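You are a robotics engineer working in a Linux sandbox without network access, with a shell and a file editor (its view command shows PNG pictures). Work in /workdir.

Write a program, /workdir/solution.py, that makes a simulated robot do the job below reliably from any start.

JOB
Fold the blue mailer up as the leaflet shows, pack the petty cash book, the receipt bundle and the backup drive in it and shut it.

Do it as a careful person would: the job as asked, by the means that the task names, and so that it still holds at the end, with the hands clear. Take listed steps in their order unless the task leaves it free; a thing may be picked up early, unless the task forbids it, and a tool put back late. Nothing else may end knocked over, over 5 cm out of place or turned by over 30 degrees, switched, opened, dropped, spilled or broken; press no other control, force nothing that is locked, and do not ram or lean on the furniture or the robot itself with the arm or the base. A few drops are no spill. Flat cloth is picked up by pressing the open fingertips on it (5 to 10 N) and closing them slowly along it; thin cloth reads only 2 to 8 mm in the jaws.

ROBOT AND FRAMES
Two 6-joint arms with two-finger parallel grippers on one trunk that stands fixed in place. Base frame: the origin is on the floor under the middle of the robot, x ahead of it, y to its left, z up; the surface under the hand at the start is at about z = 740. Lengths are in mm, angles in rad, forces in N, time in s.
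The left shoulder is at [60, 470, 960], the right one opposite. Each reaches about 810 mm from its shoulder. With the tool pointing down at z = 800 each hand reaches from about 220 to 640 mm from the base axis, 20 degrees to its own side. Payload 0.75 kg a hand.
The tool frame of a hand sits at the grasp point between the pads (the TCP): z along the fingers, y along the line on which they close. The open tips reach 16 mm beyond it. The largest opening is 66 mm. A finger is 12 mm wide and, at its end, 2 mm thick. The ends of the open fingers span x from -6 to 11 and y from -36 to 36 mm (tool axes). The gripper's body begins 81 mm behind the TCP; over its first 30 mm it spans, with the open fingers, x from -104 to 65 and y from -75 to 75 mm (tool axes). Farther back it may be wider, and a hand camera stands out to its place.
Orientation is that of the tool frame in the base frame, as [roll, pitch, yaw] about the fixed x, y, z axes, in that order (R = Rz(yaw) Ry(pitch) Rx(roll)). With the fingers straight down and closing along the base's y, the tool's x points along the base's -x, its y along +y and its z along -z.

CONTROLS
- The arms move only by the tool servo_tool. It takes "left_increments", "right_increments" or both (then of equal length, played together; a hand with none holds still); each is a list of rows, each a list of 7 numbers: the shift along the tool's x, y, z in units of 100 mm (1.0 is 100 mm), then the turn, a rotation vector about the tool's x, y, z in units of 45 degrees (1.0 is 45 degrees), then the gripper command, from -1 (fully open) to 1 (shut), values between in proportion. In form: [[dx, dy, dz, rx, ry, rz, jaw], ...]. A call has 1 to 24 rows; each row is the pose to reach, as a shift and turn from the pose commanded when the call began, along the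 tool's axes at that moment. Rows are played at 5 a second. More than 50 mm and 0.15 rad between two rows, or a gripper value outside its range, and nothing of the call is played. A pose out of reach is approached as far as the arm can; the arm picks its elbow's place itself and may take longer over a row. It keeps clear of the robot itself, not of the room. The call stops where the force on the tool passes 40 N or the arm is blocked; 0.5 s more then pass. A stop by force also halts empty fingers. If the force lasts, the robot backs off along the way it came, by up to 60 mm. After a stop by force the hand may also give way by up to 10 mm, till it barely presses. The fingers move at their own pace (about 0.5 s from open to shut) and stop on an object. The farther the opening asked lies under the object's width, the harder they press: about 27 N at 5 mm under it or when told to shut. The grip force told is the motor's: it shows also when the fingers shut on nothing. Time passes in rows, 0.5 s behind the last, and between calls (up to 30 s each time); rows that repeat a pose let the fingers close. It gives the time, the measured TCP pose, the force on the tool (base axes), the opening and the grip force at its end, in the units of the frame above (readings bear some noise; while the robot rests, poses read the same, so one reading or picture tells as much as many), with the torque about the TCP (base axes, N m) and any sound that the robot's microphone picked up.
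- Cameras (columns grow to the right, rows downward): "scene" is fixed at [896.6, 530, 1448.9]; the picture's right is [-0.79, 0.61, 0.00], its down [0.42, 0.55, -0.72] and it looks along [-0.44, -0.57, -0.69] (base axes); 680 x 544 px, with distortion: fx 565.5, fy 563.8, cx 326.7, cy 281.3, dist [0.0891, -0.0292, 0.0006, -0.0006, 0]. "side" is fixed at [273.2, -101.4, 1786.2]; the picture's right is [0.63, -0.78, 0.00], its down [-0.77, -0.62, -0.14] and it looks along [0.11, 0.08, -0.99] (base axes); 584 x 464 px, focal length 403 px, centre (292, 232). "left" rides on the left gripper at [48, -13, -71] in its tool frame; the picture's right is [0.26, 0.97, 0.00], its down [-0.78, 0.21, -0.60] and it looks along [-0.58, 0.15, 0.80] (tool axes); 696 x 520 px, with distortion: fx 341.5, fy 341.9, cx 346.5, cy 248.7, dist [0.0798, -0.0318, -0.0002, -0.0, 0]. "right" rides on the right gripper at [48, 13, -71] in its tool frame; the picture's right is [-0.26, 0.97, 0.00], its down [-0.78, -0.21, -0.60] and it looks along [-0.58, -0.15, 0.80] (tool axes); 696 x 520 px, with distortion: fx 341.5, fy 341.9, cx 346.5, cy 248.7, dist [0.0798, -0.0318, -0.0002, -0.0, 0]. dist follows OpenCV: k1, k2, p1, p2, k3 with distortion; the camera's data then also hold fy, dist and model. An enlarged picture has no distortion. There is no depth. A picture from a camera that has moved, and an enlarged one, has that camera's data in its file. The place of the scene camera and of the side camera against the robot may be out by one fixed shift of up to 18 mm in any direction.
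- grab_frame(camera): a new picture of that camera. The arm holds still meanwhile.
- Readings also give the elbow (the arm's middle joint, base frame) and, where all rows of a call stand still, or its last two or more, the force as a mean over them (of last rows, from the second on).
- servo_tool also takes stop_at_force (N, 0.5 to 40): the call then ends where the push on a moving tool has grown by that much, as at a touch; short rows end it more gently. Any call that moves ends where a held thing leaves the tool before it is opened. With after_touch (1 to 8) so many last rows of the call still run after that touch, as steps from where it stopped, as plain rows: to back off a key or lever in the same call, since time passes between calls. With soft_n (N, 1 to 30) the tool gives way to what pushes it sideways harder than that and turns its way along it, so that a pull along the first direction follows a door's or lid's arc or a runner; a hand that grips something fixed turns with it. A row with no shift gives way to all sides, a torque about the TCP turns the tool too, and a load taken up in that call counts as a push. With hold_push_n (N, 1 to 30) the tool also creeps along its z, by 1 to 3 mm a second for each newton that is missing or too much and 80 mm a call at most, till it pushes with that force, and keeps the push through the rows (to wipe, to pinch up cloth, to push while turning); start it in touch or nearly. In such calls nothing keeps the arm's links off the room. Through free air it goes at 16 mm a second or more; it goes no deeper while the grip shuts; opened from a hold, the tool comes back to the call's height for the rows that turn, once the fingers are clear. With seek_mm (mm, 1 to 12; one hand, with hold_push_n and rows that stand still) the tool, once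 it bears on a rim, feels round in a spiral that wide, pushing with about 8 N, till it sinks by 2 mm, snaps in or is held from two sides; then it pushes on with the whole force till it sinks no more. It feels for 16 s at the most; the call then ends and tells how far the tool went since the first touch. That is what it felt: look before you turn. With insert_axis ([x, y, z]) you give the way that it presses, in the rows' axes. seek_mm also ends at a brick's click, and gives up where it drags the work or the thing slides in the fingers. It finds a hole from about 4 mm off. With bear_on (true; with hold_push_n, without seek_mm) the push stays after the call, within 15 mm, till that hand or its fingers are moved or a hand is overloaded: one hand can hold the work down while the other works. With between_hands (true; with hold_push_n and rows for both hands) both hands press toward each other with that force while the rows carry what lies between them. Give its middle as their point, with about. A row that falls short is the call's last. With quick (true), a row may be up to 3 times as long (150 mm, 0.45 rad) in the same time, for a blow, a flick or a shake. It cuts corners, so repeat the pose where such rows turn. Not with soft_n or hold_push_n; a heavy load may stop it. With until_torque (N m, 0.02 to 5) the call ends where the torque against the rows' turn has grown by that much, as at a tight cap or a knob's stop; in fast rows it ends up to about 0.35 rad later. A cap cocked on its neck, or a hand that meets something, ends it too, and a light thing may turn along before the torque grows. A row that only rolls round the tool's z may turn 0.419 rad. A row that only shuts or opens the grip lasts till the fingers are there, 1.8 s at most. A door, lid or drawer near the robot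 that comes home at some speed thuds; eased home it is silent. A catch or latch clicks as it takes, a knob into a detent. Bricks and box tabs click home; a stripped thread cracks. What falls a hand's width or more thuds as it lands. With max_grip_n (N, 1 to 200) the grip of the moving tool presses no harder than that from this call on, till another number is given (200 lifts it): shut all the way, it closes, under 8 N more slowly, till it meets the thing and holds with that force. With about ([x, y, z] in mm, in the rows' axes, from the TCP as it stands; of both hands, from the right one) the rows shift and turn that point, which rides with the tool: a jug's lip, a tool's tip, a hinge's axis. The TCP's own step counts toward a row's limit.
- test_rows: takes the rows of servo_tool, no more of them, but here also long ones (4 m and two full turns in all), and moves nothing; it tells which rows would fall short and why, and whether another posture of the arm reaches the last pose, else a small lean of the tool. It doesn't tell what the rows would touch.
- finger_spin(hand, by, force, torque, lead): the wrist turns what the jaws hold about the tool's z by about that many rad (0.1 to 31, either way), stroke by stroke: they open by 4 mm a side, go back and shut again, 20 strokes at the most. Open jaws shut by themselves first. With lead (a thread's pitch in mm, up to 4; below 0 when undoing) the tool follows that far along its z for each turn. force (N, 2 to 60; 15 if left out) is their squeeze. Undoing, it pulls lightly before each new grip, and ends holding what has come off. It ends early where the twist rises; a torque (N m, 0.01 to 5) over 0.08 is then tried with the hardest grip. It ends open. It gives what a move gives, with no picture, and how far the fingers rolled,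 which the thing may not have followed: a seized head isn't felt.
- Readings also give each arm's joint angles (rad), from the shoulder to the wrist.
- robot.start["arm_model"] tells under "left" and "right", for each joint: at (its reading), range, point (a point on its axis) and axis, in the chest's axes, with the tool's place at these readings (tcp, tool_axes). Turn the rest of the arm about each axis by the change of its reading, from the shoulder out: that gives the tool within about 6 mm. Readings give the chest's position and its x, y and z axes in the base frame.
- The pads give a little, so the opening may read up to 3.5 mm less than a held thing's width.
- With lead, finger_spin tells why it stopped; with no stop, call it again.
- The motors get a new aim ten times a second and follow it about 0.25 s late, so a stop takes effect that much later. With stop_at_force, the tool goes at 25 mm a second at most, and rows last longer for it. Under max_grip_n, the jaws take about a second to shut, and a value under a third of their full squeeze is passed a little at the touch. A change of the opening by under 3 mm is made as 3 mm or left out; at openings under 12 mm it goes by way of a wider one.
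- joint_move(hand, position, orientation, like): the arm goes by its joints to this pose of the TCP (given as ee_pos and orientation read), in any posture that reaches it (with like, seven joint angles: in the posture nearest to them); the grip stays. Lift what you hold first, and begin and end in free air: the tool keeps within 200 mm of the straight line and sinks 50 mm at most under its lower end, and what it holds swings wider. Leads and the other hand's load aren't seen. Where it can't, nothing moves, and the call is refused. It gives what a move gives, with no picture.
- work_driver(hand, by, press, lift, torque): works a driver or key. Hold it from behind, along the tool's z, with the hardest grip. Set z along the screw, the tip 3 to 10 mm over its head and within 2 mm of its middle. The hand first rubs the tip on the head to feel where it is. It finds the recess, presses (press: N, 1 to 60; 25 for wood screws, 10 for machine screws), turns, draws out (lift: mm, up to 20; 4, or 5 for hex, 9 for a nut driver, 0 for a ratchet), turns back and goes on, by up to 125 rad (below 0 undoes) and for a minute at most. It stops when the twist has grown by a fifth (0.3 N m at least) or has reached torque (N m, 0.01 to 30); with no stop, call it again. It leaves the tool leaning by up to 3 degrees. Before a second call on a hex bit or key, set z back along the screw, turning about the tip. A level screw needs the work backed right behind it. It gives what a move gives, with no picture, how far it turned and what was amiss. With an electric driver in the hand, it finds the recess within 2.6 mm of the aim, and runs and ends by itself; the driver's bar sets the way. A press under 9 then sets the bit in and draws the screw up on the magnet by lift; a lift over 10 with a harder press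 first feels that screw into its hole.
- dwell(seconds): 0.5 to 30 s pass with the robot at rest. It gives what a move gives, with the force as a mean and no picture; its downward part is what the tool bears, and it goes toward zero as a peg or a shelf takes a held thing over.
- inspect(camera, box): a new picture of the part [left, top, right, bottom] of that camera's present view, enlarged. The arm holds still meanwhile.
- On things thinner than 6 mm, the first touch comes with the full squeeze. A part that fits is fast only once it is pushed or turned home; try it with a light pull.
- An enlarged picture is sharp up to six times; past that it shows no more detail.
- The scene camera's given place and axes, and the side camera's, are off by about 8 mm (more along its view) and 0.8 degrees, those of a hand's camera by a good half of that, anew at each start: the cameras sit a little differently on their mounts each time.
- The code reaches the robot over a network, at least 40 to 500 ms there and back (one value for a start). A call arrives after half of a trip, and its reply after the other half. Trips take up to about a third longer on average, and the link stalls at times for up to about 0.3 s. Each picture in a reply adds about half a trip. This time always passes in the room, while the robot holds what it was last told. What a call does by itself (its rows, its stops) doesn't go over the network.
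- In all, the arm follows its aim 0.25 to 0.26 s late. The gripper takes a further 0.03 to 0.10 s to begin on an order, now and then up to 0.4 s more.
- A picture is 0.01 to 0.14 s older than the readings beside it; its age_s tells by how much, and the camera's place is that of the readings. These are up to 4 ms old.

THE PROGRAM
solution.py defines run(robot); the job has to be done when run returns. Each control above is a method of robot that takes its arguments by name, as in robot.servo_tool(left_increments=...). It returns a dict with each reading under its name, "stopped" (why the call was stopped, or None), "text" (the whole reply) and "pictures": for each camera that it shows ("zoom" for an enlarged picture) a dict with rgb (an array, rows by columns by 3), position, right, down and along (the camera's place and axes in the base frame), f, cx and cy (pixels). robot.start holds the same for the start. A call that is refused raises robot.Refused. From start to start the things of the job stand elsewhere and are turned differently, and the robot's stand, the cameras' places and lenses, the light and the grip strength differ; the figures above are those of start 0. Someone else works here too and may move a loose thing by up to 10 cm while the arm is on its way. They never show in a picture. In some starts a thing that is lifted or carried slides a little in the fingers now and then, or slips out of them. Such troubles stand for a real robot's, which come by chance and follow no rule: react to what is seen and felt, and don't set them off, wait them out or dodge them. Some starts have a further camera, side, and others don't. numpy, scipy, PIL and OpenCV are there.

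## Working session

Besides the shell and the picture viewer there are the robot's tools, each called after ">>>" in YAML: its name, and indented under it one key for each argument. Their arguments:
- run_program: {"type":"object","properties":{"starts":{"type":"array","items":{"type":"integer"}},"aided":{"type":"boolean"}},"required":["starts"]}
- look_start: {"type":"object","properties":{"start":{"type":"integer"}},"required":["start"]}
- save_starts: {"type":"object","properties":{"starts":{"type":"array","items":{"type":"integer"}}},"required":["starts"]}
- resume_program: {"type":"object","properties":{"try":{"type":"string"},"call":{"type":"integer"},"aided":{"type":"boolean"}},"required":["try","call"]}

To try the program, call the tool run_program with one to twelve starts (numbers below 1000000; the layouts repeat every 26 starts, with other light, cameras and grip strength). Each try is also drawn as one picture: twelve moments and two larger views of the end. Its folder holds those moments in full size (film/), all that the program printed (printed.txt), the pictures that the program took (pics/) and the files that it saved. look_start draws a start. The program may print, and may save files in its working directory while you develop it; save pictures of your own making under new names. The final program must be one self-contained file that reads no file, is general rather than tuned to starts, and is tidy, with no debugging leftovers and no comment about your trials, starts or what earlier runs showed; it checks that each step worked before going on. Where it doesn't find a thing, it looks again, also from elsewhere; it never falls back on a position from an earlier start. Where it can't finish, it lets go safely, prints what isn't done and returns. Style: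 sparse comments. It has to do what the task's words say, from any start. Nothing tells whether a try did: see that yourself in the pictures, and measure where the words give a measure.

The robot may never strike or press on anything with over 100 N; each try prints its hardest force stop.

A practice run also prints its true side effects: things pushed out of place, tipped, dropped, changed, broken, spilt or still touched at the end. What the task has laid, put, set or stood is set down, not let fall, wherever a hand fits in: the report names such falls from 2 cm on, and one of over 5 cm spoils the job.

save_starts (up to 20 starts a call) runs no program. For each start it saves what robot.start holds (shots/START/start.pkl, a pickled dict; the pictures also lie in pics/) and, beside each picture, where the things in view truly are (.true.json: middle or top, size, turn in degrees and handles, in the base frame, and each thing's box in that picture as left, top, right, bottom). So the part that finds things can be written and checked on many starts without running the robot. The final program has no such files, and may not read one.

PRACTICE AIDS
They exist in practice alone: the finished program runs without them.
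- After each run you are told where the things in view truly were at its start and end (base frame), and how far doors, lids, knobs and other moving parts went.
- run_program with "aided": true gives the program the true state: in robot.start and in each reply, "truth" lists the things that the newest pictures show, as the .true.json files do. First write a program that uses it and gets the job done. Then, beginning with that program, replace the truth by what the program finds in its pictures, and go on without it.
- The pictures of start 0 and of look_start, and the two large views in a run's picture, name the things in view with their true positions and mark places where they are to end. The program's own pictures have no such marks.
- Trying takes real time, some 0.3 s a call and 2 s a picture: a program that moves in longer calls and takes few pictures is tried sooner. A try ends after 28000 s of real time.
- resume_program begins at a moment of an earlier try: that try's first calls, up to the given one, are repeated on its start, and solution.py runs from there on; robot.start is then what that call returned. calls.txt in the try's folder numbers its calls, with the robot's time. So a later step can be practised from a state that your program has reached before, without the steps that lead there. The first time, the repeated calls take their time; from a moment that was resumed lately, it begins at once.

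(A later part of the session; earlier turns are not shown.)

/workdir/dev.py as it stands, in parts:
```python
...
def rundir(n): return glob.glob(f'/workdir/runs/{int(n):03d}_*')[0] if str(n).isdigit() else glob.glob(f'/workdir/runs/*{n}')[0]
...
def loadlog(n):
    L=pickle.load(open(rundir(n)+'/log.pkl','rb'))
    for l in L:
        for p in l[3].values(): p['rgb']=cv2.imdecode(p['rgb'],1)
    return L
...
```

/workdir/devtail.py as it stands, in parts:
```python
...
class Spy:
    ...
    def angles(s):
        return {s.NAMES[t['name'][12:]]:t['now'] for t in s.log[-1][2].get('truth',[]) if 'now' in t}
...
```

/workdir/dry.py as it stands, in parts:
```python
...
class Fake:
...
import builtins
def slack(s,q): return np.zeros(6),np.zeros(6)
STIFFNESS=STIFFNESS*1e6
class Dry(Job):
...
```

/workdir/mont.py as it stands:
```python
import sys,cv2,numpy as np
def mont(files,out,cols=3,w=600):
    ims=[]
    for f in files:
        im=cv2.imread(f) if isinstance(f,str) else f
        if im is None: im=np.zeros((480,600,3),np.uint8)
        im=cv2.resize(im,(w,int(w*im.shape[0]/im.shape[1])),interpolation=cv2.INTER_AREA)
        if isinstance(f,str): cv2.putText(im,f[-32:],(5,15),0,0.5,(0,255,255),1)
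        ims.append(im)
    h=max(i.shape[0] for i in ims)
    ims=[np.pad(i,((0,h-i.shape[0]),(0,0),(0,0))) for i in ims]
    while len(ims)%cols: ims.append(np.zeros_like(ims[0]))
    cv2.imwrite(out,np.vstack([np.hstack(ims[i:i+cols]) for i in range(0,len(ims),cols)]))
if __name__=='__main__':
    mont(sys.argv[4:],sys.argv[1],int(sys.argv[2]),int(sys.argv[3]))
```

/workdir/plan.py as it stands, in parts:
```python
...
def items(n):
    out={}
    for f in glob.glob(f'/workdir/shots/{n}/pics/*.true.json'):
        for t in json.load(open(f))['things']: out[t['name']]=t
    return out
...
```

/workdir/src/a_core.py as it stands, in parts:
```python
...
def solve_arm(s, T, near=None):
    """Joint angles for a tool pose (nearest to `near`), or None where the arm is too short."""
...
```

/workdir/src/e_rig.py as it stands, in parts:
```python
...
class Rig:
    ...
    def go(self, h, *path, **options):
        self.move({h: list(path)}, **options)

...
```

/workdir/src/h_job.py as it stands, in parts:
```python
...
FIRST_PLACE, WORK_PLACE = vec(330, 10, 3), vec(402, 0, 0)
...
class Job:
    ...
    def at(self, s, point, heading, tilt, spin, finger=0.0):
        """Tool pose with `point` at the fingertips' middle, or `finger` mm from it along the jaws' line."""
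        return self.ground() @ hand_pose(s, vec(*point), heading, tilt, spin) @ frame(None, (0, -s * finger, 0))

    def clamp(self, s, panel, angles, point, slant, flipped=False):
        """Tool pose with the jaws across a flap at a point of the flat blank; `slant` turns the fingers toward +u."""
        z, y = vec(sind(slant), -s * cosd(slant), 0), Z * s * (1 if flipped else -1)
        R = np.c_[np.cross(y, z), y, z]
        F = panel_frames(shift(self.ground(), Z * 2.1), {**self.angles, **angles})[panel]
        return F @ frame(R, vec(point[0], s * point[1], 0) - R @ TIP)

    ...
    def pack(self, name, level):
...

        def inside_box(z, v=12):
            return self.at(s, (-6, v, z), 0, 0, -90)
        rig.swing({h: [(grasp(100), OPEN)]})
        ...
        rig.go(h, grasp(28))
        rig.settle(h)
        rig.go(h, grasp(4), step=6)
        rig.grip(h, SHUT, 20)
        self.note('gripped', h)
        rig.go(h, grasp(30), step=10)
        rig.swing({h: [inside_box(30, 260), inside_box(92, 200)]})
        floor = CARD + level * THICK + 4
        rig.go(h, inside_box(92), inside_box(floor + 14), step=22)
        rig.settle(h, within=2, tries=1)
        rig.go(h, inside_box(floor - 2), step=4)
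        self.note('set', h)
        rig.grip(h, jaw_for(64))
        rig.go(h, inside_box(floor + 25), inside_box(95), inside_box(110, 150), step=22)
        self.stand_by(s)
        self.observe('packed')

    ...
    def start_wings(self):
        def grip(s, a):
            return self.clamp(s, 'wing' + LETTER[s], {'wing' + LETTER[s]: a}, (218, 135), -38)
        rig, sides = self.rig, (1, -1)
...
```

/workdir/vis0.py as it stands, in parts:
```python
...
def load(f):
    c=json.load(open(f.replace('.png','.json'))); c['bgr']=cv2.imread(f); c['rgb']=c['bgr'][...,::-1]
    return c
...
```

```bash
cd /workdir && python3 - <<'E'
p='src/h_job.py'; s=open(p).read()
s=s.replace("""        def inside_box(z, v=12):
            return self.at(s, (-6, v, z), 0, 0, -90)""","""        def inside_box(z, v=12):
            return self.at(s, (np.interp(z, [40, 62], [-9, -22]), v, z), 0, 0, -90)""")
s=s.replace("rig.go(h, inside_box(92), inside_box(floor + 14), step=22)","rig.go(h, inside_box(92), inside_box(62), inside_box(floor + 14), step=22)")
s=s.replace("rig.go(h, inside_box(floor + 25), inside_box(95), inside_box(110, 150), step=22)","rig.go(h, inside_box(max(floor + 14, 40)), inside_box(62), inside_box(95), inside_box(110, 150), step=22)")
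open(p,'w').write(s)
p='dry.py'; s=open(p).read()
s=s.replace("""def slack(s,q): return np.zeros(6),np.zeros(6)
STIFFNESS=STIFFNESS*1e6""","""import dev
dev.slack=lambda s,q:(np.zeros(6),np.zeros(6))
dev.STIFFNESS=STIFFNESS*1e6""")
open(p,'w').write(s)
E
cat > tmp/t1.py <<'E'
import sys; sys.path.insert(0,'/workdir')
from dry import *
f=Fake(); j=f.job=Dry(f); j.place=WORK_PLACE.copy(); j.angles.update(back=90,front=90)
s=1
for fl in (False,True):
  for sl in (-20,-38,-55,-70):
    print(fl,sl)
    for a in (0,30,60,92,120):
        T=j.clamp(s,'wingL',{'wingL':a},(218,135),sl,fl); q=solve_arm(1,T)
        print('  ',a,None if q is None else np.degrees(q).round(), (T[:3,3]-130*T[:3,2]).round())
E
python3 tmp/t1.py
```

```text
False -20
   0 [-18.  33. 101. -87.  63. 130.] [468. 271. 947.]
   30 [ -30.   21.  125. -135.   42.  155.] [381. 248. 947.]
   60 [ -52.   20.  127.  148.   40. -162.] [318. 184. 947.]
   92 [ -66.   31.  104.   91.   61. -132.] [294.  91. 947.]
   120 [ -68.   49.   68.   69.   87. -119.] [318.  10. 947.]
False -38
   0 [-22.  28.  96. -65.  54. 108.] [468. 248. 986.]
   30 [-32.  16. 116. -93.  21. 111.] [393. 228. 986.]
   60 [ -50.   15.  118.  102.   16. -115.] [338. 173. 986.]
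   92 [ -62.   26.   99.   67.   50. -108.] [317.  92. 986.]
   120 [ -64.   43.   68.   53.   80. -109.] [338.  21. 986.]
False -55
   0 [-28.  27.  88. -39.  54.  83.] [ 468.  216. 1015.]
   30 [-36.  18. 104. -29.  29.  46.] [ 409.  200. 1015.]
   60 [-47.  17. 105.  23.  26. -35.] [ 365.  157. 1015.]
   92 [-57.  26.  90.  39.  51. -80.] [ 349.   93. 1015.]
   120 [-59.  40.  65.  36.  77. -98.] [ 365.   37. 1015.]
False -70
   0 [-33.  30.  78. -19.  62.  65.] [ 468.  182. 1032.]
   30 [-38.  23.  89. -10.  49.  27.] [ 426.  171. 1032.]
   60 [-45.  23.  90.   7.  48. -19.] [ 395.  139. 1032.]
   92 [-51.  29.  80.  18.  60. -61.] [ 384.   94. 1032.]
   120 [-54.  39.  62.  20.  78. -88.] [ 395.   55. 1032.]
True -20
   0 [-18.  34. 101. -87.  64. -49.] [468. 274. 941.]
   30 [ -30.   22.  125. -136.   43.  -24.] [380. 250. 941.]
   60 [-52.  21. 127. 148.  41.  17.] [316. 185. 941.]
   92 [-66.  32. 104.  91.  61.  47.] [292.  91. 941.]
   120 [-68.  50.  68.  69.  87.  61.] [316.   9. 941.]
True -38
   0 [-22.  28.  97. -65.  54. -71.] [468. 252. 981.]
   30 [-32.  16. 117. -96.  22. -66.] [391. 232. 981.]
   60 [-50.  15. 119. 106.  16.  60.] [334. 175. 981.]
   92 [-62.  27. 100.  67.  50.  71.] [313.  92. 981.]
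   120 [-65.  44.  68.  53.  80.  70.] [334.  19. 981.]
True -55
   0 [-27.  27.  89. -39.  54. -96.] [ 468.  222. 1012.]
   30 [ -35.   17.  105.  -30.   29. -132.] [ 406.  205. 1012.]
   60 [-48.  16. 106.  24.  25. 144.] [ 361.  159. 1012.]
   92 [-57.  26.  91.  40.  51.  98.] [ 344.   93. 1012.]
   120 [-60.  40.  66.  36.  77.  81.] [ 361.   35. 1012.]
True -70
   0 [ -32.   29.   79.  -19.   62. -115.] [ 468.  188. 1030.]
   30 [ -38.   22.   91.  -10.   48. -153.] [ 423.  176. 1030.]
   60 [-46.  22.  92.   7.  47. 160.] [ 390.  143. 1030.]
   92 [-52.  28.  81.  19.  60. 118.] [ 377.   94. 1030.]
   120 [-54.  39.  62.  20.  77.  91.] [ 390.   51. 1030.]
```

```bash
cd /workdir && sed -i "s/(218, 135), -38)/(220, 137), -53)/" src/h_job.py && time python3 dry.py 0 walls earsL earsR rollR rollL free book receipts drive wings0 wings lid tuck press 2>&1 | cut -c1-330
```

```text
== walls 39 18
111 catch:165 start_back_wall:188 {'l.j5': 4}
113 catch:166 start_back_wall:188 {'l.j5': 7}
115 catch:168 start_back_wall:188 {'l.j5': 8}
116 catch:169 start_back_wall:188 {'l.j5': 8}
117 catch:170 start_back_wall:188 {'l.j5': 8}
155 drag:83 shift_blank:125 {'l.rail-wingL': -8}
156 lift_off:77 drag:84 {'l.rail-wingL': -8}
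157 lift_off:78 drag:84 {'l.rail-wingL': -7}
195 catch:165 start_front_wall:203 {'l.cam-BEAM': 1}
196 catch:166 start_front_wall:203 {'l.cam-BEAM': 1, 'l.wrist-BEAM': -7}
198 catch:168 start_front_wall:203 {'l.wrist-BEAM': -2}
225 crease_front_wall:228 repeat:268 {'HH cam-cam': 8}
234 crease_front_wall:232 repeat:268 {'HH cam-cam': 8}
266 crease_back_wall:243 repeat:268 {'l.d405-wingL': 0, 'l.rail-wingL': -9, 'l.bridge-wingL': 5, 'l.neck-wingL': 8}
279 crease_back_wall:247 repeat:268 {'l.rail-wingL': -8}
== earsL 282 120
287 crease_ear:289 <lambda>:306 {'l.rail-BEAM': 2}
293 crease_ear:290 <lambda>:306 {'l.d405-wingL': 1, 'l.cam-earFL': -9}
302 crease_ear:294 <lambda>:306 {'l.cam-earFL': -6, 'l.d405-wingL': 3}
314 crease_ear:290 <lambda>:306 {'l.bridge-wingL': 6}
== earsR 326 132
347 crease_ear:289 <lambda>:306 {'r.rail-BEAM': 2}
353 crease_ear:290 <lambda>:306 {'r.cam-earFR': -9}
362 crease_ear:294 <lambda>:306 {'r.cam-earFR': -6}
374 crease_ear:290 <lambda>:306 {'r.d405-wingR': -1, 'r.bridge-wingR': 5}
384 crease_ear:294 <lambda>:306 {'r.d405-wingR': 1}
== rollR 386 151
426 roll_side:326 <lambda>:483 {'r.sing': 13}
428 roll_side:326 <lambda>:483 {'HH rail-rail': 16}
== rollL 434 173
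490 roll_side:326 <lambda>:483 {'l.sing': 13, 'l.d405-wingL': 7}
492 roll_side:326 <lambda>:483 {'HH rail-rail': 16, 'l.d405-wingL': 8}
495 roll_side:330 <lambda>:483 {'l.d405-wingL': 8}
== free 498 202
== book 505 205
521 pack:361 <lambda>:484 {'r.rail-lid': 3}
522 pack:363 <lambda>:484 {'r.rail-lid': 2}
523 pack:365 <lambda>:484 {'r.rail-lid': 2}
526 pack:366 <lambda>:484 {'r.rail-lid': 3}
== receipts 529 216
545 pack:361 <lambda>:484 {'r.rail-lid': 4}
547 pack:363 <lambda>:484 {'r.rail-lid': 3}
548 pack:365 <lambda>:484 {'r.rail-lid': 3}
== drive 553 227
566 pack:361 <lambda>:485 {'l.rail-wingL': 6}
568 pack:363 <lambda>:485 {'l.rail-lid': 4}
569 pack:365 <lambda>:485 {'l.rail-lid': 4}
== wings0 574 238
== wings 594 245
== lid 618 251
== tuck 643 258
646 tuck_in:433 {'r.j1': 4}
648 tuck_in:434 {'r.j1': 5, 'r.cam-lid': 5}
662 tuck_in:442 {'l.d405-tuck': -7, 'l.cam-BEAM': -4, 'l.rail-BEAM': -1, 'l.wrist-BEAM': -22, 'l.neck-BEAM': -10}
671 tuck_in:445 {'l.rail-BEAM': -18, 'l.cam-BEAM': -17, 'l.neck-BEAM': -28, 'l.wrist-BEAM': -41}
686 tuck_in:450 {'l.cam-BEAM': 2, 'l.wrist-BEAM': -15}
688 tuck_in:452 {'l.wrist-BEAM': -1, 'l.rail-tuck': 5}
691 tuck_in:454 {'l.wrist-BEAM': -27, 'l.cam-BEAM': 0}
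695 stand_by:65 tuck_in:456 {'l.f-tuck': 7}
== press 699 274
time 716.4000000000003 281
real	0m11.608s
user	0m11.455s
sys	0m0.144s
```

```bash
cd /workdir && df -h . | tail -1; du -sh runs; cat x_common.py | head -70; python3 - <<'E'
from dev import *
L=pickle.load(open(rundir(33)+'/log.pkl','rb'))
l=[l for l in L if l[3]][-1]
print(l[0],l[1],list(l[3]))
for t in l[2]['truth']: print(t)
print(open('locals.json').read()[:1200])
E
```

```text
/dev/vda        252G  2.0G   80G   3% /
455M	runs
class W:
    def __init__(s,place): s.T=frame(turn(Z,place[2]),(place[0],place[1],TABLE))
    def at(w,s,p,heading,tilt,spin,finger=0):
        T=w.T@hand_pose(s,np.array(p,float),heading,tilt,spin)
        return T@frame(None,(0,-s*finger,0))
def zoom(robot,rig,cam,p,half):
    v=View(robot.first[cam]) if hasattr(robot,'__dict__') and 'first' in robot.__dict__ else None
    T=rig.fixed[cam]; pc=pickle.load(open(f'/workdir/shots/{START}/start.pkl','rb'))['pictures'][cam]; v=View(pc); v.pose=T
    c=v.project(np.array(p,float)); r=half*v.focal[0]/apply(inv(v.pose),p)[2]
    robot.inspect(camera=cam,box=[int(max(0,c[0]-r*1.25)),int(max(0,c[1]-r)),int(min(v.size[0],c[0]+r*1.25)),int(min(v.size[1],c[1]+r))])
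def rep(rig,h,tag):
    q=rig.motors(h); qc=solve_arm(SIDE[h],rig.aim[h],q); J=jacobian(SIDE[h],q)
    tau=J.T@np.r_[rig.force(h)/1000,rig.now[h+'_moment']]
    print(tag,'tip',apply(rig.pose(h),TIP),'dq',np.degrees(q-qc)[:5].round(2).tolist(),'tau',tau[:5].round(1).tolist(),'F',rig.force(h).round().astype(int))
def txt(rig): print('   ',[l for l in rig.now['text'].split('\n') if not l.startswith(('left_','right_','chest','left joints','right joints','time'))])
def tipof(rig,h,f=0): return apply(rig.pose(h),TIP+Y*f*(rig.width(h)/2+1))
def down_axis(rig,h): return (rig.aim[h][:3,:3].T@-Z).tolist()
GAUGE=vec(-3.8,-3.5,-0.2)
def wtrue(robot):
    b=robot.truth['blue mailer']; return W(vec(b['centre'][0],b['centre'][1],b['yaw']+90)+GAUGE)
def local(rig,h,w,f=0): return apply(inv(w.T),apply(rig.pose(h),TIP+Y*SIDE[h]*f*rig.width(h)/2))*vec(1,SIDE[h],1)
def hold(robot,rig,h,w,p,att,depth=8):
    s=SIDE[h]; H=lambda z: w.at(s,(*p,z),*att)
    rig.go(h,(H(90),SHUT),H(14)); rig.settle(h,within=2,tries=2); rig.go(h,H(3-depth),step=3)
def edge_lift(robot,rig,h,w,hinge,n,L,end,att,f,shrink=3,grip=3,out=6):
    s=SIDE[h]; hinge=vec(*hinge,0); n=vec(*n,0)
    P=lambda r,z: w.at(s,hinge+n*r+Z*z,*att,33*f)
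    rig.go(h,(P(L+out,50),OPEN),P(L+out,10)); rig.settle(h,tries=3)
    rig.go(h,P(L+out,-2),step=2); z0=local(rig,h,w,f)[2]; robot.tell(f'down {local(rig,h,w,f)}',rig,h)
    rig.go(h,P(L+out,z0-1),step=2)
    rig.go(h,(P(L+out,z0-1),SHUT),max_grip_n=grip); robot.tell(f'shut {local(rig,h,w,f)}',rig,h)
    rs=lambda a: L-shrink*a/end
    rig.go(h,P(L+out-1,z0+4),*[P(rs(a)*cosd(a)+out-1,z0+3+rs(a)*sind(a)) for a in np.linspace(0,end,7)[1:]],step=3)
    robot.tell(f'lifted {local(rig,h,w,f)}',rig,h)
    rig.go(h,(rig.goal[h],OPEN),max_grip_n=200); rig.go(h,rig.goal[h]); robot.tell('free',rig,h)
def hold(robot,rig,h,w,p,att,F=14,high=90):
    s=SIDE[h]; H=lambda z: w.at(s,(*p,z),*att)
    rig.go(h,(H(high),SHUT),H(14)); rig.go(h,H(1),step=3); rig.press({h:-F*Z})
def unhold(rig,h,up=40):
    rig.relax(h); rig.go(h,frame(None,Z*10)@rig.goal[h],frame(None,Z*up)@rig.goal[h],step=10)
def edge_lift(robot,rig,h,w,hinge,n,L,end,att,f,shrink=3,grip=3,out=6):
    s=SIDE[h]; hinge=vec(*hinge,0); n=vec(*n,0)
    P=lambda r,z: w.at(s,hinge+n*r+Z*z,*att,33*f)
    rig.go(h,(P(L+out,50),OPEN),P(L+out,10)); rig.settle(h,tries=3)
    rig.go(h,P(L+out,-2),step=2); z0=local(rig,h,w,f)[2]; robot.tell(f'down {local(rig,h,w,f)}',rig,h)
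    rig.relax(h,0.1)
    rig.send({h:[(rig.aim[h],SHUT)]},max_grip_n=grip); robot.tell(f'shut {local(rig,h,w,f)}',rig,h)
    rs=lambda a: L-shrink*a/end
    rig.go(h,P(L+out-1,z0+4),*[P(rs(a)*cosd(a)+out-1,z0+3+rs(a)*sind(a)) for a in np.linspace(0,end,7)[1:]],step=3)
    robot.tell(f'lifted {local(rig,h,w,f)}',rig,h)
def pl(robot):
    b=robot.truth['blue mailer']; return vec(b['centre'][0],b['centre'][1],b['yaw']+90)+GAUGE
def drag(robot,rig,a,b,uv,F=8,att=(-75,14,-75)):
    a,b=vec(*a),vec(*b)
    H=lambda p,z:{h:W(p).at(SIDE[h],(*uv,z),*att) for h in HANDS}
    rig.move({h:[(H(a,110)[h],SHUT),H(a,14)[h]] for h in HANDS})
    rig.move({h:[H(a,1)[h]] for h in HANDS},step=3); rig.press({h:-F*Z for h in HANDS}); robot.tell('pressed',rig,*HANDS)
    rig.move({h:[H(a+(b-a)*t,1)[h] for t in (.25,.5,.75,1)] for h in HANDS},step=6); robot.tell(f'dragged {b}',rig,*HANDS)
    for h in HANDS: rig.relax(h)
    rig.move({h:[frame(None,Z*10)@rig.goal[h],frame(None,Z*110)@rig.goal[h]] for h in HANDS},step=15); robot.tell('up',rig,*HANDS)
def K(s): return 'L' if s>0 else 'R'
def PF(w,ang): return panel_frames(w.T@frame(None,Z*(CARD/2+0.7)),ang)
def clampat(F,point,along,ydir):
    """tool with tips' middle at flat point, fingers along in-plane dir, tool y = ydir*normal"""
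    z=unit(vec(*along,0)); y=Z*ydir; R=np.c_[np.cross(y,z),y,z]
    return F@frame(R,vec(*point,0)-R@TIP)
def lean(s,w,tip,finger,tu,tv,spin):
    d=vec(np.tan(np.radians(tu)),-np.tan(np.radians(tv)))
    return w.at(s,tip,np.degrees(np.arctan2(d[1],d[0])),np.degrees(np.arctan(np.linalg.norm(d))),spin,finger)
def shift(T,d): return frame(None,d)@T
inspect {'camera': 'scene', 'box': [165, 188, 385, 364]} ['zoom']
{'name': 'blue mailer', 'centre': [399.0, 9.0, 741.0], 'size': [216.0, 133.0, 3.0], 'yaw': -88.0, 'tilt': 0, 'foot_top_z': [740.0, 743.0]}
{'name': 'petty cash book', 'centre': [694.0, -173.0, 748.0], 'size': [56.0, 112.0, 15.0], 'yaw': 175.0, 'tilt': 0, 'foot_top_z': [740.0, 755.0]}
{'name': 'blue mailer inside', 'top': [403.0, 9.0, 743.0], 'size': [172.0, 106.0], 'yaw': -88.0}
{'name': 'receipt bundle', 'centre': [517.0, -294.0, 748.0], 'size': [56.0, 115.0, 15.0], 'yaw': -155.0, 'tilt': 0, 'foot_top_z': [740.0, 755.0]}
{'name': 'backup drive', 'centre': [722.0, 280.0, 748.0], 'size': [54.0, 100.0, 15.0], 'yaw': -37.0, 'tilt': 0, 'foot_top_z': [740.0, 755.0]}
{'name': 'blue mailer right wall top', 'centre': [405.0, -172.0, 742.0], 'moves': 'turns', 'axis': [-1.0, -0.03, 0.0], 'pivot': [405.0, -168.0, 741.0], 'now': 1.5, 'shut_open': [90.0, 0.0]}
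{'name': 'blue mailer right outer wall', 'centre': [404.0, -134.0, 741.0], 'moves': 'turns', 'axis': [-1.0, -0.03, 0.0], 'pivot': [403.0, -99.0, 741.0], 'now': -0.0, 'shut_open': [90.0, 0.0]}
{'name': 'blue mailer left back ear', 'centre': [437.0, 146.0, 765.0], 'handles': [[440.0, 170.0, 763.0]], 'moves': 'turns', 'axis': [-0.74, -0.03, 0.67], 'pivot': [436.0, 115.0, 765.0], 'now': -2.7, 'shut_open': [90.0, 0.0]}
{'name': 'blue mailer right inner wall', 'centre': [407.0, -209.0, 742.0], 'handles': [[408.0, -235.0, 743.0]], 'moves': 'turns', 'axis': [-1.0, -0.03, 0.0], 'pivot': [405.0, -175.0, 742.0], 'now': -0.0, 'shut_open': [90.0, 0.0]}
{'name': 'blue mailer left lid wing', 'centre': [355.0, 129.0, 826.0], 'handles': [[338.0, 153.0, 828.0]], 'moves': 'turns', 'axis': [-0.74, -0.03, 0.67], 'pivot': [364.0, 105.0, 830.0], 'now': 20.7, 'shut_open': [90.0, 0.0]}
{'name': 'blue mailer right back ear', 'centre': [447.0, -124.0, 765.0], 'handles': [[452.0, -148.0, 764.0]], 'moves': 'turns', 'axis': [0.74, 0.03, -0.67], 'pivot': [443.0, -94.0, 765.0], 'now': -3.5, 'shut_open': [90.0, 0.0]}
{'name': 'blue mailer left outer wall', 'centre': [394.0, 152.0, 741.0], 'moves': 'turns', 'axis': [1.0, 0.03, 0.0], 'pivot': [395.0, 117.0, 741.0], 'now': -0.0, 'shut_open': [90.0, 0.0]}
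{'name': 'blue mailer right lid wing', 'centre': [370.0, -115.0, 832.0], 'handles': [[361.0, -141.0, 842.0]], 'moves': 'turns', 'axis': [0.74, 0.03, -0.67], 'pivot': [371.0, -89.0, 830.0], 'now': 0.0, 'shut_open': [90.0, 0.0]}
{'name': 'blue mailer right front ear', 'centre': [304.0, -129.0, 742.0], 'handles': [[309.0, -153.0, 743.0]], 'moves': 'turns', 'axis': [-1.0, -0.03, 0.0], 'pivot': [301.0, -99.0, 742.0], 'now': 1.3, 'shut_open': [90.0, 0.0]}
{'name': 'blue mailer left wall top', 'centre': [393.0, 190.0, 742.0], 'moves': 'turns', 'axis': [1.0, 0.03, 0.0], 'pivot': [393.0, 186.0, 741.0], 'now': 0.3, 'shut_open': [90.0, 0.0]}
{'name': 'blue mailer back wall', 'centre': [440.0, 11.0, 765.0], 'moves': 'turns', 'axis': [0.03, -1.0, 0.0], 'pivot': [466.0, 12.0, 742.0], 'now': 137.7, 'shut_open': [90.0, 0.0]}
{":centre": [0.0, 0.0], "left back ear:centre": [99.80747678404214, 134.8840914670807], "left back ear:pivot": [101.86643508131141, 104.79356283649825], "left back ear:h": [95.73229442748774, 159.169599670771], "left outer wall:centre": [-0.10326243454751988, 142.93089931656425], "left outer wall:pivot": [0.07794031102236736, 108.16413735517382], "left wall top:centre": [0.03340932373601797, 180.78699347737378], "left wall top:pivot": [0.007437814671990127, 177.16085044421092], "left inner wall:centre": [0.053645160381842534, 218.07556562492755], "left inner wall:pivot": [0.035211259588088475, 184.04844378880816], "left inner wall:h": [0.04320565029119691, 244.17986214518106], "back wall:centre": [101.18499221208869, -0.028858234095422198], "back wall:pivot": [66.49832455584524, -0.11593218342327608], "left lid wing:centre": [201.5358121210654, 122.8819582081872], "left lid wing:pivot": [198.87648986525883, 96.86907222716872], "left lid wing:h": [215.35006183625933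, 148.73291524514704], "left front ear:centre": [-99.75884756459827, 134.94120762374567], "left front ear:pivot": [-101.56203743419753, 104.84218757461234], "left front ear:h": [-95.48128915293803, 159.3393385744925], "li
```

```bash
cd /workdir && python3 - <<'E'
from dev import *
L=loadlog(33)
for l in L:
    if l[0]=='inspect': print(l[1],{k:v for k,v in l[3]['zoom'].items() if k!='rgb'},l[3]['zoom']['rgb'].shape); break
s=pickle.load(open('shots/15/start.pkl','rb'))
print({k:v for k,v in s['pictures']['scene'].items() if k!='rgb'})
print([l[2]['text'] for l in L if l[0]=='inspect'][0])
print(json.load(open('locals.json')).keys())
E
cat e16.py | head -40; ls runs | tail -5; ls runs/033*
```

```text
{'camera': 'side', 'box': [184, 202, 330, 318]} {'position': array([ 318.8, -285.1, 1805.6]), 'right': array([ 0.83, -0.56,  0.  ]), 'down': array([-0.52, -0.77, -0.37]), 'along': array([ 0.21,  0.31, -0.93]), 'f': 2017.9, 'cx': 432.0, 'cy': 120.0, 'age_s': 0.028} (464, 584, 3)
{'position': array([ 361.7, -778.4, 1449.1]), 'right': array([ 0.99, -0.17,  0.  ]), 'down': array([-0.11, -0.62, -0.78]), 'along': array([ 0.13,  0.77, -0.63]), 'f': 581.6, 'cx': 326.7, 'cy': 281.3, 'fy': 579.9, 'dist': array([ 0.09, -0.03,  0.  , -0.  ,  0.  ]), 'model': 'radial', 'age_s': 0.036}
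4.00 times; it has an f, cx and cy of its own
dict_keys([':centre', 'left back ear:centre', 'left back ear:pivot', 'left back ear:h', 'left outer wall:centre', 'left outer wall:pivot', 'left wall top:centre', 'left wall top:pivot', 'left inner wall:centre', 'left inner wall:pivot', 'left inner wall:h', 'back wall:centre', 'back wall:pivot', 'left lid wing:centre', 'left lid wing:pivot', 'left lid wing:h', 'left front ear:centre', 'left front ear:pivot', 'left front ear:h', 'lid:centre', 'lid:pivot', 'front wall:centre', 'front wall:pivot', 'right front ear:centre', 'right front ear:pivot', 'right front ear:h', 'right outer wall:centre', 'right outer wall:pivot', 'right wall top:centre', 'right wall top:pivot', 'right inner wall:centre', 'right inner wall:pivot', 'right inner wall:h', 'right back ear:centre', 'right back ear:pivot', 'right back ear:h', 'right lid wing:centre', 'right lid wing:pivot', 'right lid wing:h', 'tuck flap:centre', 'tuck flap:pivot', 'tuck flap:h'])
START=15
def experiment(robot):
    rig,x=robot.restore('033_start15/ck_pose2.pkl')
    L,R='left','right'
    Zm=lambda u,v,half=70,cam='side': zoom(robot,rig,cam,(400+u,v,760),half)
    Zm(-60,40); w=wtrue(robot); eu,ev=w.T[:3,0],w.T[:3,1]
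    rig.go(L,w.at(1,(-60,170,130),-90,15,0))
    hold(robot,rig,R,w,(25,28),(-90,22,100),F=22,high=110); w=wtrue(robot); robot.tell('hold',rig,R)
    for tv,w2,bias in ((15,36,2),(0,34,3),(0,28,4)):
        Zm(-115,-40,40); w=wtrue(robot)
        T=lean(1,w,(-141.2,38,0),33,5,tv,90)
        z0=pry(robot,rig,L,T,apply(w.T,(-135.2,38,2)),-eu,68.7,35,0.4,w2=w2,bias=bias)
        if ang(robot,'front')>7: break
        rig.go(L,shift(rig.goal[L],-eu*10+Z*10))
    else: return
    z0+=(tv==0)*1.35; w=wtrue(robot)
    def Fp(th):
        tu=np.interp(th,[14,45,100,150],[6,12,5,0]); d=np.interp(th,[14,60],[14,11])
        r=68.7*cosd(th)+1.4*sind(th)-d*np.tan(np.radians(tu+4))-np.interp(th,[25,60],[4,0]); z=2.4+68.7*sind(th)-1.4*cosd(th)-d
        if th>70: r,z=57*cosd(th)+2*sind(th),2.4+57*sind(th)-2*cosd(th)
        return lean(1,w,(-66.5-r,38,z+z0-1),33,tu,15,90)
    S=shift(Fp(14),-eu*11)
    rig.go(L,shift(S,Z*30),S,step=10); robot.tell('ready',rig,L)
    rig.go(L,Fp(14),Fp(20),Fp(30),Fp(45),step=4); robot.tell('45',rig,L)
    rig.go(L,*[Fp(t) for t in (60,75,90,105,120,135,145,154)],step=8); robot.tell('154',rig,L,R)
    if ang(robot,'front')<100: Zm(-60,40); robot.tell('?')
    rig.settle(L,tries=2); Zm(-50,-120,110,'scene'); wait(robot,rig,5); robot.tell('held',rig,L)
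    rig.go(L,*[Fp(t) for t in (135,115,95,78)],shift(Fp(78),Z*60),step=15); Zm(-60,40); robot.tell('free',rig,L)
    if ang(robot,'front')<60: return
    unhold(rig,R,110); robot.mark('front',rig)
    B=lambda th,v=84,r=76: w.at(1,(66.5+r*cosd(th)+6*sind(th),v,r*sind(th)-6*cosd(th)+2),-100,65,-100)
    rig.move({R:[w.at(-1,(-10,170,130),-90,25,-10)],L:[w.at(1,(0,220,150),-90,30,-10)]})
    hold(robot,rig,R,w,(-20,160),(-90,40,-120),F=20); w=wtrue(robot); robot.tell('hold',rig,R)
    rig.go(L,shift(B(42,220),Z*80),B(42,190),B(42,120)); rig.go(L,B(42),step=10)
    rig.go(L,*[B(t) for t in np.linspace(42,148,11)[1:]],step=7); Zm(30,60,110); robot.tell('148',rig,L)
    rig.go(L,B(158),step=5); robot.tell('158',rig,L); rig.settle(L,tries=2); robot.tell('settled',rig,L)
    Zm(0,-100,130,'scene'); wait(robot,rig,5); robot.tell('held',rig,L)
    rig.go(L,*[B(t) for t in np.linspace(158,72,7)[1:]],B(72,200),step=15); Zm(30,60,130); robot.tell('free',rig,L)
    unhold(rig,R,110); hold(robot,rig,R,w,(-12,55),(-90,10,-180),F=20,high=110); w=wtrue(robot); robot.tell('hold',rig,R)
    robot.mark('walls',rig)
031_start15
032_start15
033_start15
034_start15
035_start15
calls.txt
ck_backdone.pkl
ck_pose2.pkl
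ck_raised.pkl
ck_rod.pkl
film
film.png
log.pkl
pics
printed.txt
solution.py
```

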